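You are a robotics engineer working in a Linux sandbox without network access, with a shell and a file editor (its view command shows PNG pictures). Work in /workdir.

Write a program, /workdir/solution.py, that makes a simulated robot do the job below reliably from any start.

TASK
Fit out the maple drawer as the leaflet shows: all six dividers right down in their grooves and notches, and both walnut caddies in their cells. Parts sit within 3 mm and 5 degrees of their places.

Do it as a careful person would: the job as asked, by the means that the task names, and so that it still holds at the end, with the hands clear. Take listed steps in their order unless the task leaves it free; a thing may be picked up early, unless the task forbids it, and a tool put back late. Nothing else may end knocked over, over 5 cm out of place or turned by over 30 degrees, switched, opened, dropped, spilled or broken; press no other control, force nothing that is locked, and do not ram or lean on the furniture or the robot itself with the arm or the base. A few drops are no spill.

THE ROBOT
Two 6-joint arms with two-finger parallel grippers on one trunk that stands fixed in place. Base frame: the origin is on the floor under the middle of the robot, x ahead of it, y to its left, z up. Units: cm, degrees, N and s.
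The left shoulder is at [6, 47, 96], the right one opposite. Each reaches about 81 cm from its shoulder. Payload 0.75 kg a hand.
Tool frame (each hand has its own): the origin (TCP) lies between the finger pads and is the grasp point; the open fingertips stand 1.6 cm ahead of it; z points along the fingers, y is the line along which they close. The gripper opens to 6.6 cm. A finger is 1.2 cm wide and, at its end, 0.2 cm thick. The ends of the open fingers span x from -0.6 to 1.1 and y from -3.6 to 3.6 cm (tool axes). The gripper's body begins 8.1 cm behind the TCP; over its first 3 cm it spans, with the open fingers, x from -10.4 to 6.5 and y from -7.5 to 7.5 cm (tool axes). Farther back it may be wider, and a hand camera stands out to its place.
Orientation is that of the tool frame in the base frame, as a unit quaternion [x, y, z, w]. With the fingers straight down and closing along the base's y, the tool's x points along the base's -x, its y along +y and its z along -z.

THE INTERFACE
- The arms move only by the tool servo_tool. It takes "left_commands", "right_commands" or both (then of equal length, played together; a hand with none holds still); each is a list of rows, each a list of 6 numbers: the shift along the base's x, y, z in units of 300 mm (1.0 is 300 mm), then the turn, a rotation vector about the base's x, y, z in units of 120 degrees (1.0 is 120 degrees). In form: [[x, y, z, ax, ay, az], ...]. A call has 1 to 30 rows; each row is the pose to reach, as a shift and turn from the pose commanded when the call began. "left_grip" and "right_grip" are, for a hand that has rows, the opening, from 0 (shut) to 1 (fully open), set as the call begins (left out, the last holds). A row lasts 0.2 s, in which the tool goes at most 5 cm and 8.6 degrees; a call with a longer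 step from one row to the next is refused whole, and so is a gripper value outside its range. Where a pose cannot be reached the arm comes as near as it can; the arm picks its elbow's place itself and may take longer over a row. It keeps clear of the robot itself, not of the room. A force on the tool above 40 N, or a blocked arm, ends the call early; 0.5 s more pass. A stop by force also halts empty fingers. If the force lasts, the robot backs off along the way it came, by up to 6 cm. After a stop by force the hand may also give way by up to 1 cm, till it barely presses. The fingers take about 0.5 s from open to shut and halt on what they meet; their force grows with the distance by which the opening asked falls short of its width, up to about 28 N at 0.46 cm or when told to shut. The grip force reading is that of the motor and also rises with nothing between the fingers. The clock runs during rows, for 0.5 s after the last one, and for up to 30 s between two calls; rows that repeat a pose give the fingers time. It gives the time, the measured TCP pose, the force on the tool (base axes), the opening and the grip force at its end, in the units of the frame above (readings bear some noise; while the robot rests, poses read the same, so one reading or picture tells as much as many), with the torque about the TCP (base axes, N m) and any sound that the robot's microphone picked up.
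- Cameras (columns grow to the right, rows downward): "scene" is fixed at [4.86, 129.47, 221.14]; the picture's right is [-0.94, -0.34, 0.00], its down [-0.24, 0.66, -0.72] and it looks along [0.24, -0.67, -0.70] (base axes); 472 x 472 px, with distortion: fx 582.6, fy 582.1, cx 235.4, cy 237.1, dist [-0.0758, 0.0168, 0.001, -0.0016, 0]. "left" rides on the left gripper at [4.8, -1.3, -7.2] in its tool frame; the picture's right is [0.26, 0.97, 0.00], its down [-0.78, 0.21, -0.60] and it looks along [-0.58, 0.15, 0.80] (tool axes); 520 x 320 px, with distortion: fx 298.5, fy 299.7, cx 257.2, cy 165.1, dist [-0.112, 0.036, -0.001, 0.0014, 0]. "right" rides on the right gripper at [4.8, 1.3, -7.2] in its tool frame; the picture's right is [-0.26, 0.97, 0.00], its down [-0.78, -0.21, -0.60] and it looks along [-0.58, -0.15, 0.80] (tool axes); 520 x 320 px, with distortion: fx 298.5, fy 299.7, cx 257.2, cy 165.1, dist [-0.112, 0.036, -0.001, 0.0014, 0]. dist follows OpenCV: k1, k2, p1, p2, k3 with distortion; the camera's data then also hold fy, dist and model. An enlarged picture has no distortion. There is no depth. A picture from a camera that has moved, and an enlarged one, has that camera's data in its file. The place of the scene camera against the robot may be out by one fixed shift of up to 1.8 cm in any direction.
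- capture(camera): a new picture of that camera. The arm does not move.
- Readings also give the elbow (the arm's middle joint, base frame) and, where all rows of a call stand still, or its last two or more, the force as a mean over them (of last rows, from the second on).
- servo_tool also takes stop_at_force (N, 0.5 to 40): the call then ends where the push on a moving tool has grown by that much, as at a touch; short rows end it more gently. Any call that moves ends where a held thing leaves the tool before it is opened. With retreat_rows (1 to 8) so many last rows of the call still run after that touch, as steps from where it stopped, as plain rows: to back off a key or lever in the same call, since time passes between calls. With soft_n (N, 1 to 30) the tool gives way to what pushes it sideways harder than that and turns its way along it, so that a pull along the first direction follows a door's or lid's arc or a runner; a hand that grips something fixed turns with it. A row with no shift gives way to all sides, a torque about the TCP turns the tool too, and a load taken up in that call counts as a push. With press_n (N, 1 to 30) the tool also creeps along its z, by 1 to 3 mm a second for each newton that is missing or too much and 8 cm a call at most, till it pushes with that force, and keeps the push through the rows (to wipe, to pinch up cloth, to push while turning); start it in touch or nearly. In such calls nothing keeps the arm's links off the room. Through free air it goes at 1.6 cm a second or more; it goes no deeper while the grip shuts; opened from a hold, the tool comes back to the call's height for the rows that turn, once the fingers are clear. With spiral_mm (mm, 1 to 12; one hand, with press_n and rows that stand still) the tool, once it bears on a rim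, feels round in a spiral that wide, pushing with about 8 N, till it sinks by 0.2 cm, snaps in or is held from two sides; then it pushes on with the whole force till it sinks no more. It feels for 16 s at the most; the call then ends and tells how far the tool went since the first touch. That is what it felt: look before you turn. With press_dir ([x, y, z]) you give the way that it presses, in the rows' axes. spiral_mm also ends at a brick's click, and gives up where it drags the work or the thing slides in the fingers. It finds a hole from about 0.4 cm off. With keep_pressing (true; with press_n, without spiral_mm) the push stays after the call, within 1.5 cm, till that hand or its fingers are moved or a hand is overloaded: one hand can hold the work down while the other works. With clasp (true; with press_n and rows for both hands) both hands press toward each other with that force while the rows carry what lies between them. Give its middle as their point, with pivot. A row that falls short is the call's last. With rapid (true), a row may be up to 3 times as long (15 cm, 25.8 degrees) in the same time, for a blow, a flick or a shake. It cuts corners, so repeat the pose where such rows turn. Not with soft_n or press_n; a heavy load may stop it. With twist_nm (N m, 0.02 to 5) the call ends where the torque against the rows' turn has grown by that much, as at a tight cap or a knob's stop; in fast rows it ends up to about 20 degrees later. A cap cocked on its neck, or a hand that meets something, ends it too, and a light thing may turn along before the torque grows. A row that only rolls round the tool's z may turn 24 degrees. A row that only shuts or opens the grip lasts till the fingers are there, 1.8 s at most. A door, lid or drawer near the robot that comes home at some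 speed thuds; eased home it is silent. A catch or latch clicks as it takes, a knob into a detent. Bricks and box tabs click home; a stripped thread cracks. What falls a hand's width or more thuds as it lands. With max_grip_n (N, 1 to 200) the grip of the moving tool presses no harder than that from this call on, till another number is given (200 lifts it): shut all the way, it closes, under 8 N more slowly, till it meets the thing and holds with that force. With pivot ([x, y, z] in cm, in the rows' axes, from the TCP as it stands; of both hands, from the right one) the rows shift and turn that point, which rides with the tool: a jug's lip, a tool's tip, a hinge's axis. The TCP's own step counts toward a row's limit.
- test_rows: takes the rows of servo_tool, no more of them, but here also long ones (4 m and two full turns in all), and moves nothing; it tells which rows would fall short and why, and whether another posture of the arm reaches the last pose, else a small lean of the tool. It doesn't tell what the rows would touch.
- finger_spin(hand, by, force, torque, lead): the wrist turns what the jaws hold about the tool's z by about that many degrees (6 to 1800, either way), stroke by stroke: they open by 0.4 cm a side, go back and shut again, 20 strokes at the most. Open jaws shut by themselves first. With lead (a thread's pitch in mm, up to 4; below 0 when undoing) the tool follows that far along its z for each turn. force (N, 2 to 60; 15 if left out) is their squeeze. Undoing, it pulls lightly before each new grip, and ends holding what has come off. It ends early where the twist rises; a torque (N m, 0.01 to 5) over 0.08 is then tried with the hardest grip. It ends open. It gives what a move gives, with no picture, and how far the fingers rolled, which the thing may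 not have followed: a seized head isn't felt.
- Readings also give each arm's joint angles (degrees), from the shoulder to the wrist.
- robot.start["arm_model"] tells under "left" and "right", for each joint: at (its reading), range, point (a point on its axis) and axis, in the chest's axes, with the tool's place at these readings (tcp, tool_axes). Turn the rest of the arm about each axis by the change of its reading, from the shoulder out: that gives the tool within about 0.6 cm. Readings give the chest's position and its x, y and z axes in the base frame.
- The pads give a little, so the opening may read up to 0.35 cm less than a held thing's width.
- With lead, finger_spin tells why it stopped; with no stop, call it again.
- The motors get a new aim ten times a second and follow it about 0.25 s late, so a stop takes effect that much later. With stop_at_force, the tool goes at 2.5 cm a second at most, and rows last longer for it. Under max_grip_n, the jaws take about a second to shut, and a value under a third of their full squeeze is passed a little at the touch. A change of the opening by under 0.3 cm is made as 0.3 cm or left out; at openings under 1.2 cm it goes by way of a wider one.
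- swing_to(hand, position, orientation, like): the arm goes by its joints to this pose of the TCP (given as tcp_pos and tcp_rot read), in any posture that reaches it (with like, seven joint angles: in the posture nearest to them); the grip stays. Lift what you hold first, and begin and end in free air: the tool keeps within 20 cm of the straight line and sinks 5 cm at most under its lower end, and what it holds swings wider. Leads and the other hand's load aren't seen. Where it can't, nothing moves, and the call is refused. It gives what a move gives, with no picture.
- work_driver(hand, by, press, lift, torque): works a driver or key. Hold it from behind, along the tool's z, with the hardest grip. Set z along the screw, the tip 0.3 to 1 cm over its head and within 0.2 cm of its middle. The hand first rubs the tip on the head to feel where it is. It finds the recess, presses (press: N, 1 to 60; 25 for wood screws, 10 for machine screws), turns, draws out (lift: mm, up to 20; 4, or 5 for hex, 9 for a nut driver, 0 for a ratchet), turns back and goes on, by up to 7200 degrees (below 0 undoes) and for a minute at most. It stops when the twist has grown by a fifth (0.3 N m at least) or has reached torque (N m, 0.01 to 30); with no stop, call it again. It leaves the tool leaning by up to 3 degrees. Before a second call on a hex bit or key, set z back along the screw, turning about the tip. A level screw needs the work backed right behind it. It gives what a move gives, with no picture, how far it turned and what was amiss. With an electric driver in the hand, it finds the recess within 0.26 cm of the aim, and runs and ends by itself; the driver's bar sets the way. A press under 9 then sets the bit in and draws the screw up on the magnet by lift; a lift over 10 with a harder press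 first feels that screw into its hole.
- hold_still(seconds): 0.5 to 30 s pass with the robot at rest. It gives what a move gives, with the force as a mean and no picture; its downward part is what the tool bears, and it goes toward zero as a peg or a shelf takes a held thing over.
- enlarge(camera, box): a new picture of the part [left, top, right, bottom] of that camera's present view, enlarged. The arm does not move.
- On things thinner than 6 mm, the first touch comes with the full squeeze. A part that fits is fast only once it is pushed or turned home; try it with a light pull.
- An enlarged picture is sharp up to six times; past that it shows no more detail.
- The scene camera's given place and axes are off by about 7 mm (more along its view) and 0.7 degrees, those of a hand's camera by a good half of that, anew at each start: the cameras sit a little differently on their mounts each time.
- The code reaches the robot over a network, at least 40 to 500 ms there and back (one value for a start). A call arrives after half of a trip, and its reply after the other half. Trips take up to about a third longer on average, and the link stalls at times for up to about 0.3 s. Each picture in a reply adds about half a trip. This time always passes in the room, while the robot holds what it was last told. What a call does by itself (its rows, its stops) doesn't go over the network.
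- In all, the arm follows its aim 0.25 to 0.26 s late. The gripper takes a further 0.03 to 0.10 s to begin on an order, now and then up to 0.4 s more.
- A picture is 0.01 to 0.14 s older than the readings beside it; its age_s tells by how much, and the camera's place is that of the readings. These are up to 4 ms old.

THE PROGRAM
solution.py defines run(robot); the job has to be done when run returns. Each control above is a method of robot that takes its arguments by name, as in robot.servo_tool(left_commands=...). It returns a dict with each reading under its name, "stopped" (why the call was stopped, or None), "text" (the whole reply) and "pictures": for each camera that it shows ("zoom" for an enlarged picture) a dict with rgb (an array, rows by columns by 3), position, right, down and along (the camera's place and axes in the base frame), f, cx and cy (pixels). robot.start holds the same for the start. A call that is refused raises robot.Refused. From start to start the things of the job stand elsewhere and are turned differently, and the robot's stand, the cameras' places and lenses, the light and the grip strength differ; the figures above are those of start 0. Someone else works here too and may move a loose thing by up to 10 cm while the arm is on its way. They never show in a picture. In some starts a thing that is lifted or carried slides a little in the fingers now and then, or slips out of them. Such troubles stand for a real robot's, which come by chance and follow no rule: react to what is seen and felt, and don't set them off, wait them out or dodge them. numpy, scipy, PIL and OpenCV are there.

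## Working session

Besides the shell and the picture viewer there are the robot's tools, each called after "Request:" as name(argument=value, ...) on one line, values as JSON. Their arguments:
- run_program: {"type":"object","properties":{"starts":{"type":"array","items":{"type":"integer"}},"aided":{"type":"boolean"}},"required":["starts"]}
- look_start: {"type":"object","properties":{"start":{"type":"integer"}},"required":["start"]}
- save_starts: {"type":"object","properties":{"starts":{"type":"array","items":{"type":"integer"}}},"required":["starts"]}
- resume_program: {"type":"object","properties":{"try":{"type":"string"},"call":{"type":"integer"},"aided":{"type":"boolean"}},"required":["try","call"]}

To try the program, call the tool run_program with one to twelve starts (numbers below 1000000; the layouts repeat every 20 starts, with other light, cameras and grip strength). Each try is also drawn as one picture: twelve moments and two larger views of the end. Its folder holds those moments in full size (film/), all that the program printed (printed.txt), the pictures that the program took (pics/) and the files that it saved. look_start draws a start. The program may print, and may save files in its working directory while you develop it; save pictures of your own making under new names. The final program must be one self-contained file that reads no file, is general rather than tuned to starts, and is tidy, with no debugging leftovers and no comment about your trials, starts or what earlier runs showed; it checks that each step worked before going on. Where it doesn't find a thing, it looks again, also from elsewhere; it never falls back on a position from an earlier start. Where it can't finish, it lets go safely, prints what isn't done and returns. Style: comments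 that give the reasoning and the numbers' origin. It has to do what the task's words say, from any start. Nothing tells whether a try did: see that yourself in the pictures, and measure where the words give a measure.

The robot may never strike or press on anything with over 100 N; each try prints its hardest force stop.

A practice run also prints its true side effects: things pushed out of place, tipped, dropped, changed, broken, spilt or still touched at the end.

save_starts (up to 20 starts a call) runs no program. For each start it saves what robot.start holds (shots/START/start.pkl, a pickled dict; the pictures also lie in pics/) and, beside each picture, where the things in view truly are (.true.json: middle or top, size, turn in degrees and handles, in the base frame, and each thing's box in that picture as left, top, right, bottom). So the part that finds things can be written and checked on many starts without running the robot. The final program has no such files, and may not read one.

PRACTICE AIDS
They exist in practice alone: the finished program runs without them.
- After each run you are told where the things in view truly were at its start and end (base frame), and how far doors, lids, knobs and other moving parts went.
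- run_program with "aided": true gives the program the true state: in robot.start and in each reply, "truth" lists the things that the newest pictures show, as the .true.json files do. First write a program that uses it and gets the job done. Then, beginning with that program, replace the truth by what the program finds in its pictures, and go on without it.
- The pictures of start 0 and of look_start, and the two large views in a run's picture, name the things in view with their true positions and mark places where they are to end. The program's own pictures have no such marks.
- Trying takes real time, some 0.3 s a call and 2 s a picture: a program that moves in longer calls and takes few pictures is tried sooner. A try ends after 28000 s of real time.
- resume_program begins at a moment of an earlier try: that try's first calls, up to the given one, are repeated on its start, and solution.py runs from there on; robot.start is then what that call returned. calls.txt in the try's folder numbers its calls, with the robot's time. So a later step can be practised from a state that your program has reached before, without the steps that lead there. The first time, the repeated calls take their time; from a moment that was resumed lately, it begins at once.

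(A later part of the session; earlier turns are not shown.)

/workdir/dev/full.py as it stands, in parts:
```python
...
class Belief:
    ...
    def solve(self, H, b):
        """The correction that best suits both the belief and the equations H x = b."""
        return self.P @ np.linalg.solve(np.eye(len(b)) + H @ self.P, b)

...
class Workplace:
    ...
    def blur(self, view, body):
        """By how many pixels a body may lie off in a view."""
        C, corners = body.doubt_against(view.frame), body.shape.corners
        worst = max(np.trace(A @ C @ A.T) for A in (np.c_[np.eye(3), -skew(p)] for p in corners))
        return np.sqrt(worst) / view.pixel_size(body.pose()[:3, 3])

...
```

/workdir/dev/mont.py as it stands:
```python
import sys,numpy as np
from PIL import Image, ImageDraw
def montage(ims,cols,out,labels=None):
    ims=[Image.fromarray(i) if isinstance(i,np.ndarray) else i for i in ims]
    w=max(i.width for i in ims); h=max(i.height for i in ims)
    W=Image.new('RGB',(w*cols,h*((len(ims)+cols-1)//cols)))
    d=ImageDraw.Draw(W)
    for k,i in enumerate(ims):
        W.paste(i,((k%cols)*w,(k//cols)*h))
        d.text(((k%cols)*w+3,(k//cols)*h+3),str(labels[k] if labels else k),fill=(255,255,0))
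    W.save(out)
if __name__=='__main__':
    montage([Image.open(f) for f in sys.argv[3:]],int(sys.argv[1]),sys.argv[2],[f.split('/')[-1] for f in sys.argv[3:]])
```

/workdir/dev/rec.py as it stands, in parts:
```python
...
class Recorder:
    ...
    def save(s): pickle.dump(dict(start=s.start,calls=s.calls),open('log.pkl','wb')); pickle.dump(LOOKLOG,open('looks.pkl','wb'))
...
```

```bash
cd /workdir; grep -v '^   colour' runs/018_start57/printed.txt | awk '/checkpoint 4/{f=1} f' | cut -c1-220 | head -150
```

```text
checkpoint 4 at call 270
short divider cost 11.7 right [1.1 0.  4.2] [ 0.5   0.   -0.87] 0.6 [-8.2  0.   0.6] 270
  look 141 call 274 right f273 blur 1 sho:0.84/43 sho:0.85/47 0.1s
   opening 0.48 [ 1.58  0.38  2.66 -0.04 -0.26 -0.04]
  look 142 call 284 left f516 blur 2 dra:0.86/37 two:0.76/18 fou:0.86/24 cro:0.80/39 cro:0.57/42 sho:0.81/38 sho:0.70/31 0.4s
  look 143 call 285 scene f2888 blur 0 dra:0.83/34 two:0.71/34 fou!:0.74/7 cro:0.86/19 cro:0.83/22 sho!:0.78/5 sho!:0.86/4 0.1s
  look 144 call 286 right f273 blur 1 dra:0.68/37 two:0.75/59 fou:0.72/42 cro:0.78/15 cro:0.78/33 sho:0.78/19 cad:0.70/67 0.1s
  look 145 call 289 left f711 blur 1 dra:0.86/59 two!:0.87/3 fou:0.82/32 cro:0.78/30 cro!:0.44/15 sho:0.78/11 0.5s
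  look 146 call 290 scene f2918 blur 0 dra!:0.42/38 two:0.73/14 fou!:0.00/24 cro:0.71/12 cro:0.58/37 sho!:0.41/3 0.2s
  look 147 call 291 right f273 blur 1 dra:0.79/38 two:0.59/11 fou:0.53/36 cro!:0.45/26 cro:0.62/23 sho:0.58/28 cad:0.76/23 0.3s
@@ h   8.0 miss [ 2.1  1.4 -3.4] lean 30.5 [1.07 4.38] [33.4, 13.4, 78.7] 50.0 0 [76.2, 81.2]
  look 148 call 293 left f705 blur 1 dra:0.86/61 two!:0.87/3 fou:0.81/35 cro:0.80/28 cro:0.64/13 sho!:0.87/6 0.3s
  look 149 call 294 scene f2888 blur 0 dra!:0.37/41 two:0.85/13 fou!:0.00/25 cro:0.63/11 cro:0.51/43 sho!:0.49/6 0.2s
  look 150 call 295 right f273 blur 1 dra:0.86/31 two:0.64/15 fou:0.63/28 cro!:0.45/21 cro:0.59/20 sho:0.54/31 cad:0.81/23 0.2s
  look 151 call 296 left f716 blur 1 dra:0.86/60 two!:0.86/4 fou:0.81/33 cro:0.80/25 cro:0.59/11 sho!:0.87/7 0.3s
  look 152 call 297 scene f2888 blur 0 dra!:0.36/41 two:0.83/14 fou!:0.02/23 cro:0.62/11 cro:0.53/39 sho!:0.65/6 0.2s
  look 153 call 298 right f273 blur 0 dra:0.83/32 two:0.67/16 fou:0.67/28 cro!:0.42/21 cro:0.60/21 sho!:0.49/33 cad:0.81/23 0.2s
  look 154 call 300 left f1052 blur 3 dra!:0.61/7 fou!:0.49/30 cro:0.81/69 cro!:0.39/6 sho:0.57/57 0.4s
  look 155 call 301 scene f2888 blur 0 dra:0.85/23 two!:0.72/7 fou:0.72/33 cro:0.82/45 cro:0.77/10 sho!:0.66/6 0.1s
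  look 156 call 302 right f273 blur 0 dra:0.81/33 two:0.66/16 fou:0.56/29 cro!:0.40/21 cro:0.55/21 sho!:0.42/32 cad:0.74/23 0.2s
@@ h  -1.0 miss [-0.  -1.1  2.1] lean 30.4 [1.28 4.34] [33.3, 13.3, 78.3] 50.0 0 [75.8, 80.9]
  look 157 call 304 left f1059 blur 1 dra!:0.72/6 fou:0.52/30 cro:0.82/65 cro!:0.72/3 sho:0.57/59 0.2s
  look 158 call 305 scene f2890 blur 0 dra:0.84/23 two!:0.68/7 fou:0.78/33 cro:0.83/45 cro:0.70/11 sho!:0.87/4 0.1s
  look 159 call 306 right f273 blur 1 dra:0.84/32 two:0.66/17 fou:0.67/42 cro!:0.34/21 cro:0.54/28 sho!:0.48/32 cad:0.75/23 0.2s
  look 160 call 307 left f1060 blur 1 dra!:0.69/5 fou:0.51/31 cro:0.82/66 cro!:0.34/4 sho:0.55/57 0.2s
  look 161 call 308 scene f2890 blur 0 dra:0.84/24 two!:0.65/7 fou:0.75/34 cro:0.83/46 cro:0.78/10 sho!:0.87/4 0.1s
  look 162 call 309 right f273 blur 0 dra:0.78/32 two:0.72/15 fou:0.59/37 cro!:0.41/20 cro:0.60/24 sho!:0.50/32 cad:0.74/22 0.2s
  look 163 call 311 left f894 blur 2 dra:0.84/33 fou:0.62/77 cro:0.54/23 cro!:0.12/5 sho!:0.33/22 0.4s
  look 164 call 312 scene f2890 blur 0 dra!:0.49/35 two:0.87/21 fou:0.77/36 cro:0.87/38 cro:0.75/30 sho!:0.00/7 0.4s
  look 165 call 313 right f273 blur 0 dra:0.76/35 two:0.71/14 fou:0.62/48 cro!:0.35/20 cro:0.62/27 sho!:0.23/19 cad:0.81/21 0.4s
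  look 166 call 315 left f882 blur 3 dra:0.87/13 fou:0.81/29 cro:0.66/52 cro!:0.27/13 sho!:0.40/21 0.4s
  look 167 call 316 scene f2918 blur 0 dra:0.85/22 fou:0.72/24 cro:0.74/23 0.2s
  look 168 call 317 right f273 blur 0 dra:0.77/35 two:0.67/15 fou:0.72/45 cro!:0.41/22 cro:0.54/29 sho!:0.49/27 cad:0.78/21 0.4s
Trying again: the short divider is not seen in the fingers.
  look 169 call 324 right f273 blur 1 dra:0.76/39 two:0.61/38 fou:0.72/130 cro:0.63/41 cro:0.66/66 cad!:0.86/4 0.1s
  look 170 call 327 left f273 blur 1 dra:0.85/28 fou:0.76/101 cro:0.56/23 cro:0.65/28 0.1s
  look 171 call 328 scene f1959 blur 0 dra:0.86/45 two:0.86/32 fou:0.73/36 cro:0.81/48 cro:0.84/33 sho:0.86/12 0.1s
   edges 4 0 of 3 [32.96 12.66 78.35] xyz [ 179.67   -0.42 -130.8 ] [-26. -14. -22. -23.   4. -23. -21. -14. -12. -26. -23. -19.  -9.   2. -21. -22. -22. -26. -11. -26.   3.   4. -10.]
   truth [33.2, 13.5, 78.3] 50.0 0 [75.8, 80.8] rec 3 drawer [41.39 12.61 75.14]
  look 172 call 331 left f273 blur 1 dra:0.75/30 two!:0.43/19 fou:0.52/93 cro:0.51/46 cro:0.68/59 0.2s
   edges 6 2 of 4 [33.42 13.05 78.61] xyz [-178.02   -5.81   47.59] [-19. -23. -47.   6. -10.   5. -24. -22.   2.   1. -24. -22.   4.  -0. -21. -20.   1.  -1.   3.   4.   3.   1.   2.]
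   truth [33.2, 13.5, 78.3] 50.0 0 [75.8, 80.8] rec 4 drawer [41.39 12.62 75.14]
  look 173 call 333 left f273 blur 1 dra:0.76/28 two:0.56/13 fou:0.53/62 cro:0.50/49 cro!:0.49/61 cad!:0.87/3 0.2s
   edges 5 2 of 5 [33.11 12.58 78.39] xyz [ 175.88   -0.23 -135.06] [-19. -24.  -0.   1.  -0.   1. -25. -17.   5.   2.   0.  -4.   1.   0. -20.  -2.  -1. -18. -22.   2.   2.  -0.   1.]
   truth [33.2, 13.5, 78.3] 50.0 0 [75.8, 80.8] rec 5 drawer [41.39 12.61 75.14]
  look 174 call 335 right f273 blur 1 dra:0.78/44 two:0.62/21 fou:0.76/66 cro:0.81/20 cro:0.74/18 cad:0.70/20 0.1s
  look 175 call 336 scene f1945 blur 0 dra:0.80/32 two:0.84/26 fou:0.76/29 cro:0.80/43 cro:0.68/14 sho!:0.00/1 0.1s
   edges 14 2 of 6 [33.06 12.63 78.28] xyz [-0.53 -0.31 49.71] [-28. -44.  14.  -0.   6.   5.   9. -23.   6.   4. -18. -19. -17. -20.  11.   6.   2.   5.  12.   6.   8.   4.  -1.]
   truth [33.2, 13.5, 78.3] 50.0 0 [75.8, 80.8] rec 6 drawer [41.39 12.59 75.13]
  look 176 call 338 left f273 blur 1 dra:0.76/41 two:0.68/11 fou:0.62/69 cro!:0.47/80 cro:0.54/27 0.2s
   edges 4 1 of 6 [33.23 12.72 78.24] xyz [179.46  -0.73  49.91] [-30. -38.   2.   2.  -2.  -2.  -2.  -2.   2.   2.   1.   4.   0.  -0.   1.   3.  -0.  -0.  -0.   1.  -0.   2.   1.]
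   truth [33.2, 13.5, 78.3] 50.0 0 [75.8, 80.8] rec 7 drawer [41.4  12.57 75.13]
  look 177 call 341 right f273 blur 1 dra:0.86/16 two:0.82/20 fou:0.61/43 cro:0.67/28 cro:0.62/38 0.1s
   edges 19 2 of 6 [33.28 12.42 78.38] xyz [-6.13  1.24 50.18] [-39. -41.   9. -21.   6.   9.   6.  11. -19.  15.  19.   1.   3.  14.  19.  -2.   2.   8.   6.   6.   7.   9.   9.]
   truth [33.2, 13.5, 78.3] 50.0 0 [75.8, 80.8] rec 8 drawer [41.41 12.57 75.13]
  look 178 call 343 left f273 blur 1 dra:0.76/43 two:0.56/90 fou:0.54/79 cro:0.64/47 cro!:0.44/67 cad!:0.82/1 0.3s
  look 179 call 344 scene f2079 blur 0 dra:0.86/49 two:0.80/21 fou:0.73/47 cro:0.77/42 cro:0.81/31 sho:0.77/10 0.1s
   edges 21 2 of 6 [33.19 12.42 78.28] xyz [-4.1   0.38 49.68] [  -40.   -35.    18.    -8.    14.     9. -1308. -1308. -1308. -1308.   -21.   -19.   -13.   -18.    14.    -1.     7.     9.    21.    20.    12.    14.   
   truth [33.2, 13.5, 78.3] 50.0 0 [75.8, 80.8] rec 9 drawer [41.4  12.52 75.13]
  look 180 call 346 left f273 blur 1 dra:0.67/31 two:0.78/23 fou:0.56/80 cro!:0.47/44 cro!:0.49/45 cad:0.75/16 0.2s
   edges 10 1 of 6 [33.34 12.33 78.5 ] xyz [-173.6    -2.56 -129.15] [-37. -40.   1.   7.   9.   2.   1.   1.  10.   2.   2.  -4.   7.   3.  -1.   5.   1.   2.  -4.   1. -31.  -4. -38.]
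   truth [33.2, 13.5, 78.3] 50.0 0 [75.8, 80.8] rec 10 drawer [41.4  12.52 75.13]
  look 181 call 348 right f273 blur 1 dra:0.68/12 fou:0.57/15 cro!:0.41/17 cro:0.68/16 0.1s
   edges 14 2 of 6 [33.27 12.26 78.55] xyz [-6.31  3.45 50.31] [-27. -37.  14.  -1.   7.   7.   3.  -1.  -1.   4.  11. -24.   9.   5.   3.  11.   7.  10.   7.   1.   1.   5.  -9.]
   truth [33.2, 13.5, 78.3] 50.0 0 [75.8, 80.8] rec 11 drawer [41.4  12.51 75.13]
Trying again: a short divider is nowhere to be seen.
  look 182 call 350 left f273 blur 1 dra:0.60/22 two:0.67/34 fou:0.54/51 cro!:0.49/47 cro!:0.47/52 sho!:0.87/3 cad!:0.77/6 0.3s
  look 183 call 352 left f273 blur 1 dra:0.75/33 two!:0.50/26 fou!:0.48/65 cro!:0.41/65 cro:0.65/38 0.2s
  look 184 call 353 scene f1959 blur 0 dra:0.85/40 two:0.78/16 fou:0.75/43 cro:0.83/37 cro!:0.48/15 sho:0.86/14 0.2s
   edges 8 1 of 3 [33.13 11.86 79.5 ] xyz [-9.49 10.78 48.79] [  6. -32.   3. -20. -26. -47.  -2.  -1. -19.   2.   6.   0.   4. -13.   8.   2.   2.   2.  -2.   6. -11.   5.   2.]
   truth [33.2, 13.5, 78.3] 50.0 0 [75.8, 80.8] rec 12 drawer [41.38 12.47 75.13]
  look 185 call 355 right f273 blur 1 dra:0.72/32 two:0.62/19 fou:0.58/39 cro:0.60/36 cro:0.74/46 cad:0.79/55 cad:0.77/21 0.1s
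   edges 8 1 of 4 [33.56 11.89 79.48] xyz [-10.56   5.74  48.89] [  6. -39.   8.   1.  -1.   2.   4.   1.   0.  -1.   5.   1.  -0.  -1.   0. -32.   1.   3.  -6.   6.   5.   5.   1.]
   truth [33.2, 13.5, 78.3] 50.0 0 [75.8, 80.8] rec 13 drawer [41.39 12.47 75.13]
  look 186 call 357 left f273 blur 1 dra:0.79/19 two!:0.48/17 fou!:0.43/66 cro!:0.38/28 cro:0.52/82 0.2s
   edges 15 2 of 5 [33.74 12.19 80.07] xyz [-9.1   8.74 48.48] [  8. -28.  11.  -1.   2.   1.   9.   4.   4.   4.   6.   9.  -1.   0.   4.   2.   3.   3.   6.   1.  15.  10.  -1.]
   truth [33.2, 13.5, 78.3] 50.0 0 [75.8, 80.8] rec 14 drawer [41.39 12.47 75.13]
  look 187 call 360 left f273 blur 1 dra:0.77/33 two:0.58/27 fou:0.75/75 cro:0.63/13 cro:0.60/14 cad:0.81/24 0.1s
  look 188 call 361 scene f1945 blur 0 dra:0.82/38 two:0.85/33 fou:0.77/30 cro:0.84/43 cro:0.83/24 sho:0.86/11 0.1s
   edges 13 2 of 6 [33.19 12.36 78.34] xyz [-5.56  0.9  49.68] [ 13. -50.  -8. -20. -21. -14. -19. -27. -16.  -4. -20. -28.  -9.   0. -20. -12.  -5. -25.  10.   5. -22.  -5. -19.]
   truth [33.2, 13.5, 78.3] 50.0 0 [75.8, 80.8] rec 15 drawer [41.38 12.42 75.13]
  look 189 call 364 left f273 blur 1 dra:0.76/24 two!:0.46/57 fou!:0.44/56 cro:0.52/50 cro!:0.40/62 cad:0.81/71 cad:0.61/35 0.2s
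   edges 6 0 of 6 [33.28 12.09 79.1 ] xyz [   3.73  -14.7  -125.25] [  6. -30. -26.  -4.  -1.  -7.  -2.   1. -16. -13. -25.  -6.  -8. -15. -28. -23. -10. -24.   4.  -1.   2.   6. -22.]
   truth [33.2, 13.5, 78.3] 50.0 0 [75.8, 80.8] rec 16 drawer [41.38 12.42 75.13]
  look 190 call 366 left f273 blur 1 dra:0.75/19 two:0.51/13 fou:0.51/65 cro:0.54/89 cro:0.60/38 cad:0.79/12 0.1s
   edges 10 1 of 6 [33.34 12.36 78.27] xyz [-0.68 -1.74 55.8 ] [  0. -42.   1.  -1.  -0.  -0.   4. -25.  -2.   1.   4. -30.  -0.   3.  -2.  -0.   1.   2.  -1.  10.  -4.  -1.  -5.]
   truth [33.2, 13.5, 78.3] 50.0 0 [75.8, 80.8] rec 17 drawer [41.39 12.41 75.13]
  look 191 call 369 left f273 blur 1 dra:0.81/31 two!:0.36/25 fou!:0.50/45 cro:0.66/62 cro:0.61/44 0.2s
  look 192 call 370 scene f1974 blur 0 dra:0.86/39 two:0.69/16 fou:0.78/46 cro:0.84/38 cro:0.68/10 0.1s
   edges 5 2 of 6 [33.75 12.76 79.05] xyz [-9.67  1.52 49.9 ] [ -2. -39.  -1. -22. -14.  -1.   5. -19.   2.  -0. -21. -27. -13. -12.  -5. -20.   1.  -1.  -5.  -1.   0.  -4.  -0.]
   truth [33.2, 13.5, 78.3] 50.0 0 [75.8, 80.8] rec 18 drawer [41.37 12.38 75.13]
  look 193 call 373 right f273 blur 1 dra:0.68/37 two:0.78/24 fou:0.65/76 cro:0.61/37 cro:0.69/44 cad:0.85/19 0.1s
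   edges 10 1 of 6 [33.51 12.4  79.12] xyz [-7.86 12.72 49.75] [ -4. -33.   6. -13.   7.   6.   6.   3.   2.   2.   9.   7.   6.   8. -24.   1.  -1.  -3.   4.   9.   6.   3.  10.]
   truth [33.2, 13.5, 78.3] 50.0 0 [75.8, 80.8] rec 19 drawer [41.38 12.39 75.13]
  look 194 call 376 right f273 blur 1 dra:0.78/39 two:0.61/25 fou:0.60/23 cro:0.60/56 cro:0.70/63 cad:0.68/15 cad:0.71/15 0.1s
   edges 7 1 of 6 [33.77 13.09 79.15] xyz [ -1.35 -14.71  51.5 ] [ -3. -17.  -2. -13.  -1.  -4. -41. -37. -23. -28.  -2.  -3.  -2.   5.   7.  -2. -10.  -2.  -0.  -4.  -2.  -3.  -1.]
   truth [33.2, 13.5, 78.3] 50.0 0 [75.8, 80.8] rec 20 drawer [41.39 12.38 75.13]
Trying again: a short divider is nowhere to be seen.
  look 195 call 378 left f273 blur 1 dra:0.81/32 two:0.75/35 fou!:0.49/73 cro:0.58/77 cro:0.51/46 sho:0.62/35 0.3s
  look 196 call 380 right f273 blur 1 dra:0.78/23 two:0.71/9 fou:0.65/50 cro:0.73/35 cro:0.71/29 cad:0.79/50 cad:0.78/28 0.1s
  look 197 call 381 scene f1959 blur 0 dra:0.86/37 two:0.85/28 fou:0.68/39 cro:0.81/48 cro:0.79/32 sho!:0.85/6 0.1s
   edges 7 2 of 3 [33.02 11.9  78.73] xyz [175.18  -3.92  47.13] [ -4. -26.   4.   7.   7.   5. -10. -36.  -0.   3.   6.  -0.   2.   4.   3.   4.  -1.   3.   1.  -1. -28.   4.   4.]
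   truth [33.2, 13.5, 78.3] 50.0 0 [75.8, 80.8] rec 21 drawer [41.4  12.31 75.13]
  look 198 call 383 left f273 blur 1 dra:0.80/45 two:0.59/42 fou:0.52/54 cro:0.51/30 cro:0.67/49 sho:0.81/34 0.1s
   edges 10 2 of 4 [33.21 12.22 78.37] xyz [-4.95  1.18 49.84] [-19. -32.  10.   1.   4.   2.   8.   4.   3.   4.   3.   1.   3.   9.   6.   4.   3.   3.   8.   5.   5.   7.   1.]
   truth [33.2, 13.5, 78.3] 50.0 0 [75.8, 80.8] rec 22 drawer [41.4  12.31 75.13]
  look 199 call 386 right f273 blur 1 dra:0.75/39 two:0.66/24 fou:0.73/62 cro:0.64/23 cro:0.67/38 cad:0.73/8 0.1s
   edges 8 3 of 5 [33.37 12.23 78.22] xyz [-179.5     0.14 -125.52] [-26. -36.   3.   2.   2.   5.   6.   6.   1.  -6.   4.   6.   5.   2.   5.   4.   3.   3.   3.   2.  -0.  -0.   8.]
   truth [33.2, 13.5, 78.3] 50.0 0 [75.8, 80.8] rec 23 drawer [41.42 12.32 75.13]
short divider cost 2.1 right [-1.04  0.    0.59] [-0.5   0.    0.87] 0.6 None 386
  look 200 call 389 right f273 blur 1 dra:0.71/46 two:0.58/23 fou:0.71/69 cro!:0.43/35 cro:0.56/22 cad:0.69/25 sho:0.51/22 0.5s
   opening 0.48 [ 0.47 -0.43  0.62 -0.09 -0.15  0.05]
  look 201 call 397 left f587 blur 2 dra:0.82/44 two:0.86/9 fou:0.51/29 cro:0.76/33 cro:0.56/53 sho!:0.00/1 sho!:0.44/53 0.5s
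  look 202 call 398 scene f2916 blur 0 dra:0.78/23 fou:0.67/23 cro:0.85/16 cro!:0.49/9 sho!:0.86/1 sho:0.83/9 0.4s
  look 203 call 399 right f273 blur 1 dra:0.68/35 two:0.75/56 fou:0.70/45 cro:0.77/18 cro:0.77/33 cad:0.77/52 sho:0.72/15 0.3s
short divider cost 1.0 left [1.14 0.   4.07] [ 0.17  0.   -0.98] 0.6 [-7.6 10.2  0.6] 399
   rendezvous 6.377968691812637 1723 [45.28  3.18 92.15]
  look 204 call 404 left f273 blur 1 dra!:0.86/7 two!:0.83/4 sho:0.86/23 sho:0.82/78 0.2s
   opening 0.55 [ 0.46 -0.92  2.34 -0.53  0.16 -0.03]
  look 205 call 415 right f857 blur 3 dra!:0.38/20 fou:0.56/60 sho:0.75/107 0.4s
  look 206 call 416 scene f2918 blur 0 dra:0.84/49 two:0.72/26 fou:0.70/38 cro:0.79/49 cro:0.64/8 sho!:0.85/6 0.1s
  look 207 call 417 left f273 blur 1 dra:0.68/8 two:0.57/23 fou!:0.44/71 cro!:0.34/25 cro:0.64/17 cad!:0.50/5 sho!:0.37/32 0.2s
  look 208 call 418 right f857 blur 2 dra:0.52/13 fou:0.57/56 sho:0.75/112 0.2s
  look 209 call 419 scene f2918 blur 0 dra:0.84/49 two:0.82/23 fou:0.72/36 cro:0.80/48 cro:0.56/9 sho!:0.71/6 0.1s
  look 210 call 420 left f273 blur 0 dra:0.71/8 two:0.53/23 fou!:0.47/70 cro!:0.35/25 cro:0.67/16 cad!:0.68/5 sho!:0.33/31 0.2s
  look 211 call 423 right f982 blur 3 dra:0.78/10 fou:0.75/22 cad:0.67/9 sho:0.66/166 0.2s
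  look 212 call 424 scene f2893 blur 0 dra:0.82/49 two:0.83/25 fou:0.73/35 cro:0.82/47 cro:0.87/8 sho!:0.78/6 0.1s
  look 213 call 425 left f273 blur 0 dra:0.76/8 two:0.57/21 fou!:0.50/72 cro!:0.36/25 cro:0.64/17 cad!:0.56/6 sho!:0.45/29 0.2s
  look 214 call 427 right f1009 blur 1 dra!:0.87/1 fou!:0.20/9 sho:0.63/107 0.3s
  look 215 call 428 scene f2890 blur 0 dra:0.80/46 two:0.80/32 fou:0.60/34 cro:0.73/32 cro!:0.86/4 sho:0.70/22 0.1s
  look 216 call 429 left f273 blur 1 dra:0.74/10 two:0.69/12 fou!:0.47/72 cro!:0.33/24 cro:0.68/14 cad!:0.85/4 sho!:0.34/27 0.2s
@   -5.5 -5.5 -1.7  0.0 | s -0.1 y  0.9  0.9 d -5.8 -5.5 -> s -0.3 y  0.8  0.5 d -5.8 -5.7 lean 9.8 [1.21 4.04] [34.0, 23.6, 84.7] 180.0 179 [82.1, 87.2]
  look 217 call 431 right f1016 blur 1 dra:0.59/39 fou!:0.07/10 cad!:0.36/3 sho:0.69/91 0.4s
  look 218 call 432 scene f2890 blur 0 dra:0.86/45 two:0.83/37 fou:0.67/30 cro:0.75/30 cro!:0.87/6 sho:0.56/25 0.1s
  look 219 call 433 left f273 blur 1 dra:0.69/12 two:0.70/13 fou!:0.44/66 cro!:0.34/22 cro:0.59/17 cad!:0.55/3 sho!:0.33/26 0.2s
@    5.5  5.5 -1.7  0.0 | s -0.5 y  0.0 -0.1 d  5.2  5.3 -> s -0.0 y -0.1 -0.4 d  4.6  5.3 lean 10.1 [1.22 4.05] [34.0, 23.7, 83.6] -180.0 179 [81.0, 86.1]
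@    5.5  5.5  0.9  0.0 | s -0.3 y  0.3  0.5 d  5.5  5.4 ->  lean 10.1 [1.22 4.05] 
@    5.5  5.5  1.4 -0.3 | s  0.0 y -0.1 -0.0 d  5.5  5.3 ->  lean 10.1 [1.22 4.05] 
  look 220 call 437 right f1030 blur 1 dra!:0.12/1 fou!:0.00/4 sho:0.60/73 0.2s
  look 221 call 438 scene f2888 blur 0 dra:0.84/46 two:0.83/35 fou:0.62/25 cro:0.66/29 cro!:0.87/7 sho:0.63/20 0.1s
  look 222 call 439 left f273 blur 1 dra:0.71/19 two:0.73/15 fou!:0.39/63 cro!:0.26/20 cro:0.58/16 cad!:0.40/2 sho!:0.34/31 0.2s
@   17.0 17.0  1.0  0.0 | s  0.2 y -0.1  0.2 d 16.4 16.3 -> s  0.7 y -0.2  0.3 d 16.8 16.8 lean 10.1 [1.24 4.07] [33.9, 23.6, 82.4] 180.0 180 [79.9, 84.9]
The left arm: stopped in row 10 (left hand): the force on the tool changed by as much as was asked; the commanded pose now lies on the row's line, as far along as the tool got
  look 223 call 442 right f1051 blur 1 fou!:0.86/3 sho:0.76/37 0.2s
  look 224 call 443 scene f2888 blur 0 dra:0.82/51 two:0.82/36 fou:0.53/17 cro:0.73/28 cro!:0.58/3 sho:0.66/15 0.1s
  look 225 call 444 left f273 blur 1 dra:0.75/13 two:0.70/17 fou!:0.38/58 cro!:0.31/20 cro:0.84/10 cad!:0.42/2 sho!:0.49/37 0.1s
@   43.0 43.0  1.0  0.0 | s -0.3 y  0.9  0.7 d 34.5 33.9 -> s -1.1 y  0.7  0.4 d 36.6 32.6 lean 8.1 [1.26 4.03] [33.9, 23.6, 80.7] -180.0 178 [77.9, 83.4]
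  look 226 call 446 right f1044 blur 1 sho:0.72/57 0.2s
  look 227 call 447 scene f2888 blur 0 dra:0.84/48 two:0.81/35 fou!:0.48/25 cro:0.75/27 cro!:0.86/3 sho:0.51/17 0.2s
  look 228 call 448 left f273 blur 1 dra:0.75/22 two:0.76/16 fou!:0.38/62 cro!:0.33/18 cro:0.80/11 cad!:0.85/2 sho!:0.45/37 0.1s
```

```bash
cd /workdir; python3 dev/mont.py 2 /tmp/m1.jpg runs/018_start57/v157.jpg runs/018_start57/v159.jpg runs/018_start57/v163.jpg runs/018_start57/v166.jpg runs/018_start57/v172.jpg runs/018_start57/v177.jpg
```

```text
(no output)
```

View /tmp/m1.jpg

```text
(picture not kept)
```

```bash
cd /workdir/dev; python3 -c "import sklearn" ; python3 -c "import torch"; free -g | head -2
cat > ev.py <<'EOF'
# evaluation of edge scores on the benchmark
import pickle, numpy as np, cv2
DEG=np.pi/180
OFF=np.arange(-14,14.1,.5)
def load():
    return pickle.load(open('/tmp/bench0.pkl','rb'))+pickle.load(open('/tmp/bench1.pkl','rb'))
norm=lambda v:np.linalg.norm(v,axis=-1)
unit=lambda v:v/(norm(v)[...,None]+1e-12)
LOOKS=np.array([[(0.0,0.17),(-0.35,0.2)],[(-0.55,0.55),(-0.9,0.68)],[(-0.9,0.3),(-1.5,0.35)],[(-0.35,0.12),(-0.6,0.15)],[(-0.3,0.15)]*2,[(-2,.3)]*2])
def geom(it):
    a,b=it['a'],it['b']
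    par=(a['which']==b['which'])&((a['normal']*b['normal']).sum(1)>.9); rise=((b['hit']-a['hit'])*a['normal']).sum(1)
    return par,rise,~par|(abs(rise)>.1)
def peaks(score,rise,hid,thr,k=3):
    peak=score[:,1:-1]; peak=peak*((peak>score[:,:-2])&(peak>=score[:,2:])&(peak>thr)&~hid)
    i,j=np.arange(len(score))[:,None],np.argsort(-peak,1)[:,:k]
    a,b,c=(rise[i,j+m] for m in range(3))
    fine=np.clip(.25*(a-c)/np.minimum(a-2*b+c,-1e-6),-.75,.75)
    return OFF[j+2]+fine,peak[i,j]
def old(it):
    "gives a function of (centre offsets, reach) -> offsets, strengths; keep mask; expectation"
    a,b=it['a'],it['b']; par,rise_,keep=geom(it)
    ch=LOOKS[b['wood'],(b['normal'][:,2]<.7)*1]-LOOKS[a['wood'],(a['normal'][:,2]<.7)*1]
    ch[:,0]+=.6*np.sign(rise_)*(par&(abs(rise_)<.6))
    col=it['col']; rise=col[:,2:]-col[:,:-2]; ratio=rise/(cv2.blur(col,(13,1))[:,1:-1]+15)
    seen=np.stack([ratio.mean(2),2*(ratio[...,0]-ratio[...,1])],2); ex=ch*[1,2]; plain=norm(ex)>.5
    score=np.where(plain[:,None],(seen*unit(ex)[:,None]).sum(2),norm(seen))
    return dict(score=score,rise=norm(rise),keep=keep,count=plain*1.,expect=plain*1.,thr=.025,full=.12)
def refit(it,S,sigma=None,x0=None,rest=.15):
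    keep=S['keep']
    if keep.sum()<8: return None
    J=it['slope'][keep]; _,e,c=np.unique(it['edge'][keep],return_inverse=True,return_counts=True)
    prec=1/(.25+c[e]/2*(.0625+(.015*it['f']/it['depth'][keep])**2))
    if 'trust' in S: prec=prec*S['trust'][keep]
    P=np.diag((np.r_[[.12]*3,[.8*DEG]*3] if sigma is None else sigma)**2)
    x=np.zeros(6) if x0 is None else x0.copy(); xp=x.copy(); hid=it['hid'][keep][:,2:-2]
    for reach in (10,5,2.5):
        out=abs(OFF[2:-2]-(J@x)[:,None])>reach+1
        off,st=peaks(S['score'][keep],S['rise'][keep],hid|out,S['thr'])
        window=np.minimum(reach,2+3*np.sqrt((J@P*J).sum(1)))
        for nar in .75**np.arange(7):
            width=np.maximum(.9,.75*window*nar); miss=(off-(J@x)[:,None])/width[:,None]
            w=np.minimum(st/S['full'],1)*np.exp(-.5*miss**2); w/=w.sum(1,keepdims=True)+rest
            tr=J.T*(prec*.9/width); H=tr*w.sum(1)@J
            x=xp+P@np.linalg.solve(np.eye(6)+H@P,tr@(w*(off-(J@xp)[:,None])).sum(1))
    W=np.zeros(len(keep)); W[keep]=w.sum(1)
    return dict(x=x,w=W,found=(W*S['count']).sum(),expect=(keep*S['expect']).sum(),H=H,keep=keep)
def report(items,fn,label='',minimum=8,**kw):
    R=[refit(it,fn(it),**kw) for it in items]
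    rows=[(it['good'],it['subject'],it['name']=='short divider',it['name']=='caddy',r['found']/max(r['expect'],1e-9),r['expect']) for it,r in zip(items,R) if r and r['expect']>=minimum]
    g,s,sh,cd,share,n=map(np.array,zip(*rows))
    out=f'{label:28s} n {g.sum()}/{(~g).sum()} '
    for fp in (.05,.02):
        t=np.quantile(share[~g],1-fp)
        out+=f'| fp{fp} thr {t:.2f} miss all {100*(share[g]<t).mean():.1f} subj {100*(share[g&s]<t).mean():.1f} short {100*(share[g&s&sh]<t).mean():.1f} caddy {100*(share[g&s&cd]<t).mean():.1f} '
    print(out,f'| med {np.median(share[g]):.2f} {np.median(share[~g]):.2f}',flush=True)
    return R
if __name__=='__main__':
    items=load(); print(len(items)); report(items,old,'old')
    def plain(it):
        S=old(it); col=it['col']; rise=col[:,2:]-col[:,:-2]; ratio=rise/(cv2.blur(col,(13,1))[:,1:-1]+15)
        S['score']=np.hypot(ratio.mean(2),2*(ratio[...,0]-ratio[...,1])); S['count']=S['expect']=np.ones(len(col)); return S
    report(items,plain,'magnitude')
EOF
time python3 ev.py
```

```text
               total        used        free      shared  buff/cache   available
Mem:               3           0           2           0           1           3
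4428
old                          n 2254/2105 | fp0.05 thr 0.43 miss all 6.1 subj 6.8 short 12.2 caddy 12.1 | fp0.02 thr 0.56 miss all 15.8 subj 17.0 short 23.5 caddy 29.5  | med 0.74 0.14
magnitude                    n 2300/2128 | fp0.05 thr 0.58 miss all 4.6 subj 4.9 short 2.3 caddy 10.7 | fp0.02 thr 0.65 miss all 6.1 subj 6.5 short 3.0 caddy 12.8  | med 0.82 0.30Traceback (most recent call last):
  File "<string>", line 1, in <module>
    import sklearn
ModuleNotFoundError: No module named 'sklearn'
Traceback (most recent call last):
  File "<string>", line 1, in <module>
    import torch
ModuleNotFoundError: No module named 'torch'

real	0m18.639s
user	0m17.901s
sys	0m0.748s
```

```bash
cd /workdir/dev; cat > ev2.py <<'EOF'
from ev import *
items=load()
def plain(it):
    S=old(it); col=it['col']; rise=col[:,2:]-col[:,:-2]; ratio=rise/(cv2.blur(col,(13,1))[:,1:-1]+15)
    S['score']=np.hypot(ratio.mean(2),2*(ratio[...,0]-ratio[...,1])); S['count']=S['expect']=np.ones(len(col)); S['ratio']=ratio; return S
rows=[]
for n,it in enumerate(items):
    S=plain(it); r=refit(it,S)
    if not r: continue
    if it['good'] and r['found']<.45*r['expect']: continue
    k=r['keep']; at=np.clip(np.round((it['slope']@r['x'])/.5).astype(int)+27,6,48); i=np.arange(len(at))
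    ratio=S['ratio'][i,at]; col=it['col']
    A=np.log((col[i,at+1-4]+col[i,at+1-5]+col[i,at+1-3])/3+4); B=np.log((col[i,at+1+4]+col[i,at+1+5]+col[i,at+1+3])/3+4)
    a,b=it['a'],it['b']; par,rise,_=geom(it); z=np.maximum(a['local'][:,2],b['local'][:,2])
    cls=lambda s:s['wood']*2+(s['normal'][:,2]<.7)
    rows.append(np.c_[np.full(len(i),it['good']),np.full(len(i),n),cls(a),cls(b),par,rise,r['w'],ratio,A,B,z,np.full(len(i),it['f']),it['depth'],a['which']==b['which'],norm(a['hit']-b['hit'])][k])
D=np.concatenate(rows); np.save('/tmp/pts.npy',D); print(D.shape)
EOF
python3 ev2.py; cat > ev3.py <<'EOF'
import numpy as np
np.set_printoptions(precision=2,suppress=True,linewidth=220)
D=np.load('/tmp/pts.npy'); good=D[:,0]>0; ca,cb=D[:,2].astype(int),D[:,3].astype(int); sw=ca>cb; s=np.where(sw,-1,1)
lo,hi=np.minimum(ca,cb),np.maximum(ca,cb); w=D[:,6]; ratio=D[:,7:10]*s[:,None]; A,B=D[:,10:13],D[:,13:16]; d=(B-A)*s[:,None]
light=np.maximum(A.mean(1),B.mean(1))
N=[f'{x}-{y}' for x in 'maple cherry walnut board bg hollow'.split() for y in ('top','side')]
q=lambda v:np.percentile(v,[5,25,50,75,95])
for l in range(12):
  for h in range(l,12):
    m=good&(lo==l)&(hi==h); mb=~good&(lo==l)&(hi==h)
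    if m.sum()<600: continue
    print(f'{N[l]:12s}{N[h]:12s}n {m.sum():6d} w {w[m].mean():.2f} chance {w[mb].mean() if mb.sum()>50 else np.nan:.2f} dL',q(ratio[m].mean(1)),'tint',q(2*(ratio[m,0]-ratio[m,1])+.3*ratio[m].mean(1)),'wide',q(d[m,0]-d[m,1]+.12*d[m].mean(1)))
print('by light')
for a,b in zip([0,3,3.25,3.5,3.75,4,4.25,4.5,4.75,5],[3,3.25,3.5,3.75,4,4.25,4.5,4.75,5,6]):
    m=(light>a)&(light<=b); print(a,b,(m&good).sum(),'%.2f %.2f'%(w[m&good].mean(),w[m&~good].mean()))
print('by height'); z=D[:,16]
for a,b in zip([-9,.3,.9,2,3,4,5,5.5,5.9,6.5],[.3,.9,2,3,4,5,5.5,5.9,6.5,99]):
    m=(z>a)&(z<=b); print(a,b,(m&good).sum(),'%.2f %.2f'%(w[m&good].mean(),w[m&~good].mean()))
print('by f'); z=D[:,17]
for a,b in zip([0,300,500,700,900,1200,2000],[300,500,700,900,1200,2000,4000]):
    m=(z>a)&(z<=b); print(a,b,(m&good).sum(),'%.2f %.2f'%(w[m&good].mean(),w[m&~good].mean()),q(abs(ratio[m&good].mean(1))))
EOF
python3 ev3.py
```

```text
(572553, 21)
maple-top   maple-top   n   1347 w 0.80 chance nan dL [-0.56 -0.38 -0.14  0.08  0.51] tint [-0.07 -0.03 -0.01  0.02  0.06] wide [-0.05 -0.02  0.    0.03  0.08]
maple-top   maple-side  n  12400 w 0.78 chance nan dL [-0.31 -0.18 -0.09  0.01  0.19] tint [-0.03 -0.    0.01  0.02  0.05] wide [-0.03  0.01  0.03  0.05  0.08]
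maple-top   cherry-top  n  26860 w 0.84 chance 0.25 dL [-0.28 -0.09  0.04  0.25  0.47] tint [0.01 0.08 0.11 0.14 0.16] wide [0.   0.13 0.19 0.23 0.26]
maple-top   cherry-side n  38694 w 0.83 chance 0.29 dL [-0.37 -0.2  -0.07  0.07  0.3 ] tint [0.01 0.07 0.1  0.13 0.16] wide [-0.    0.13  0.19  0.24  0.28]
maple-top   walnut-top  n   2975 w 0.78 chance 0.36 dL [-0.38 -0.2  -0.07  0.06  0.37] tint [-0.06 -0.03 -0.01  0.01  0.05] wide [-0.1  -0.03 -0.    0.02  0.07]
maple-top   walnut-side n   5087 w 0.74 chance 0.36 dL [-0.38 -0.12  0.    0.16  0.49] tint [-0.04  0.    0.02  0.05  0.09] wide [-0.08  0.    0.04  0.07  0.12]
maple-top   board-top   n   2500 w 0.77 chance nan dL [-0.35 -0.21 -0.12 -0.06  0.07] tint [-0.07 -0.04 -0.03 -0.01  0.01] wide [-0.07 -0.04 -0.02 -0.01  0.02]
maple-top   bg-side     n   2532 w 0.73 chance 0.59 dL [-0.36 -0.15 -0.07 -0.02  0.1 ] tint [-0.09 -0.06 -0.02 -0.01  0.01] wide [-0.12 -0.07 -0.02 -0.    0.02]
maple-side  maple-side  n   2673 w 0.78 chance nan dL [-0.37 -0.18 -0.    0.16  0.33] tint [-0.06 -0.03 -0.    0.03  0.06] wide [-0.07 -0.03  0.    0.03  0.07]
maple-side  cherry-top  n   9902 w 0.81 chance 0.30 dL [-0.18 -0.02  0.09  0.23  0.44] tint [-0.01  0.05  0.09  0.11  0.14] wide [-0.02  0.08  0.14  0.19  0.23]
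maple-side  cherry-side n   7757 w 0.83 chance 0.24 dL [-0.3  -0.17 -0.05  0.08  0.28] tint [0.01 0.07 0.11 0.13 0.16] wide [0.02 0.14 0.19 0.22 0.26]
maple-side  walnut-top  n   4317 w 0.78 chance 0.34 dL [-0.22 -0.08  0.01  0.15  0.33] tint [-0.05 -0.01  0.02  0.05  0.07] wide [-0.09 -0.02  0.03  0.07  0.11]
maple-side  walnut-side n   2879 w 0.73 chance 0.27 dL [-0.21 -0.03  0.03  0.16  0.46] tint [-0.02  0.01  0.03  0.05  0.09] wide [-0.05  0.02  0.04  0.08  0.12]
maple-side  board-top   n   1616 w 0.75 chance nan dL [-0.26 -0.12 -0.05  0.02  0.08] tint [-0.07 -0.05 -0.03 -0.02  0.01] wide [-0.1  -0.07 -0.05 -0.03  0.02]
cherry-top  cherry-top  n   1349 w 0.79 chance 0.29 dL [-0.31 -0.15 -0.    0.12  0.3 ] tint [-0.07 -0.02  0.    0.02  0.07] wide [-0.1  -0.03 -0.    0.03  0.1 ]
cherry-top  cherry-side n  64274 w 0.80 chance 0.30 dL [-0.39 -0.21 -0.12 -0.    0.14] tint [-0.08 -0.03  0.01  0.04  0.08] wide [-0.14 -0.04  0.02  0.07  0.16]
cherry-top  walnut-top  n   1277 w 0.77 chance 0.40 dL [-0.33 -0.18 -0.05  0.02  0.18] tint [-0.18 -0.14 -0.11 -0.07  0.02] wide [-0.26 -0.22 -0.19 -0.13  0.03]
cherry-top  walnut-side n   1273 w 0.77 chance 0.41 dL [-0.44 -0.24 -0.04  0.11  0.46] tint [-0.11 -0.06 -0.03 -0.01  0.03] wide [-0.19 -0.12 -0.08 -0.02  0.05]
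cherry-top  board-top   n   6307 w 0.85 chance 0.24 dL [-0.27 -0.14 -0.02  0.1   0.25] tint [-0.17 -0.15 -0.13 -0.11 -0.05] wide [-0.28 -0.25 -0.23 -0.2  -0.11]
cherry-top  bg-side     n   4177 w 0.83 chance 0.34 dL [-0.28 -0.01  0.11  0.17  0.31] tint [-0.19 -0.15 -0.12 -0.09 -0.03] wide [-0.33 -0.25 -0.2  -0.16 -0.07]
cherry-side cherry-side n  14750 w 0.80 chance 0.29 dL [-0.32 -0.16 -0.01  0.15  0.34] tint [-0.08 -0.03 -0.    0.03  0.08] wide [-0.16 -0.05 -0.    0.05  0.15]
cherry-side walnut-top  n   2445 w 0.81 chance 0.38 dL [-0.11  0.05  0.2   0.35  0.51] tint [-0.16 -0.11 -0.07 -0.02  0.03] wide [-0.3  -0.24 -0.19 -0.13  0.  ]
cherry-side walnut-side n   2773 w 0.65 chance 0.29 dL [-0.07 -0.    0.04  0.15  0.32] tint [-0.11 -0.07 -0.03  0.    0.05] wide [-0.2  -0.14 -0.09 -0.02  0.06]
cherry-side board-top   n   5583 w 0.85 chance 0.36 dL [-0.28 -0.15 -0.06  0.09  0.36] tint [-0.15 -0.12 -0.1  -0.08 -0.05] wide [-0.27 -0.21 -0.17 -0.14 -0.1 ]
cherry-side bg-side     n   2311 w 0.83 chance 0.34 dL [-0.24  0.07  0.16  0.26  0.45] tint [-0.22 -0.16 -0.13 -0.1  -0.04] wide [-0.39 -0.29 -0.25 -0.21 -0.11]
walnut-top  walnut-side n  18638 w 0.77 chance 0.33 dL [-0.26 -0.13 -0.04  0.05  0.18] tint [-0.02  0.01  0.03  0.05  0.08] wide [-0.03  0.02  0.05  0.09  0.19]
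walnut-top  board-top   n   2731 w 0.75 chance 0.21 dL [-0.01  0.08  0.18  0.27  0.38] tint [-0.05 -0.02  0.    0.03  0.06] wide [-0.1  -0.05 -0.02  0.01  0.05]
walnut-top  bg-side     n   2722 w 0.75 chance 0.27 dL [-0.04  0.11  0.23  0.31  0.48] tint [-0.04  0.    0.02  0.05  0.09] wide [-0.1  -0.04  0.01  0.04  0.11]
walnut-top  hollow-top  n   6084 w 0.82 chance 0.37 dL [-0.61 -0.51 -0.43 -0.31  0.01] tint [-0.17 -0.14 -0.11 -0.08 -0.01] wide [-0.26 -0.17 -0.11 -0.05  0.03]
walnut-top  hollow-side n  21373 w 0.80 chance 0.34 dL [-0.58 -0.43 -0.33 -0.23 -0.01] tint [-0.13 -0.06 -0.02 -0.    0.03] wide [-0.11 -0.    0.04  0.08  0.15]
walnut-side walnut-side n   2819 w 0.76 chance 0.35 dL [-0.21 -0.09 -0.03  0.05  0.19] tint [-0.04 -0.01  0.    0.02  0.04] wide [-0.07 -0.02  0.01  0.03  0.08]
walnut-side board-top   n   1276 w 0.81 chance 0.31 dL [-0.03  0.12  0.23  0.41  0.49] tint [-0.04 -0.02 -0.    0.01  0.03] wide [-0.11 -0.08 -0.05 -0.02  0.01]
walnut-side bg-side     n   1251 w 0.80 chance 0.30 dL [-0.03  0.1   0.21  0.33  0.54] tint [-0.06 -0.03 -0.01  0.01  0.04] wide [-0.14 -0.09 -0.06 -0.03  0.  ]
hollow-top  hollow-side n   8117 w 0.74 chance 0.44 dL [-0.16 -0.02  0.03  0.12  0.33] tint [-0.03  0.01  0.05  0.1   0.16] wide [-0.05  0.04  0.11  0.21  0.36]
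hollow-side hollow-side n   4246 w 0.71 chance 0.37 dL [-0.24 -0.06  0.    0.07  0.25] tint [-0.12 -0.03 -0.    0.03  0.11] wide [-0.23 -0.07 -0.    0.06  0.21]
by light
0 3 10857 0.70 0.54
3 3.25 4420 0.71 0.45
3.25 3.5 7617 0.74 0.39
3.5 3.75 13935 0.76 0.32
3.75 4 25650 0.78 0.28
4 4.25 44154 0.80 0.26
4.25 4.5 61616 0.81 0.27
4.5 4.75 67097 0.82 0.29
4.75 5 39409 0.81 0.27
5 6 24677 0.82 0.24
by height
-9 0.3 1185 0.74 0.47
0.3 0.9 15624 0.80 0.33
0.9 2 13915 0.81 0.39
2 3 8676 0.82 0.32
3 4 5230 0.81 0.32
4 5 24322 0.82 0.26
5 5.5 15337 0.81 0.35
5.5 5.9 57609 0.82 0.29
5.9 6.5 30741 0.79 0.32
6.5 99 126793 0.78 0.30
by f
0 300 123053 0.80 0.33 [0.01 0.06 0.14 0.26 0.45]
300 500 45052 0.83 0.30 [0.01 0.08 0.15 0.24 0.4 ]
500 700 38749 0.78 0.31 [0.01 0.06 0.15 0.28 0.49]
700 900 11369 0.78 0.33 [0.01 0.07 0.17 0.31 0.52]
900 1200 6554 0.84 0.16 [0.02 0.09 0.17 0.27 0.46]
1200 2000 19689 0.81 0.28 [0.01 0.07 0.13 0.23 0.4 ]
2000 4000 54966 0.77 0.30 [0.   0.06 0.14 0.26 0.47]
```

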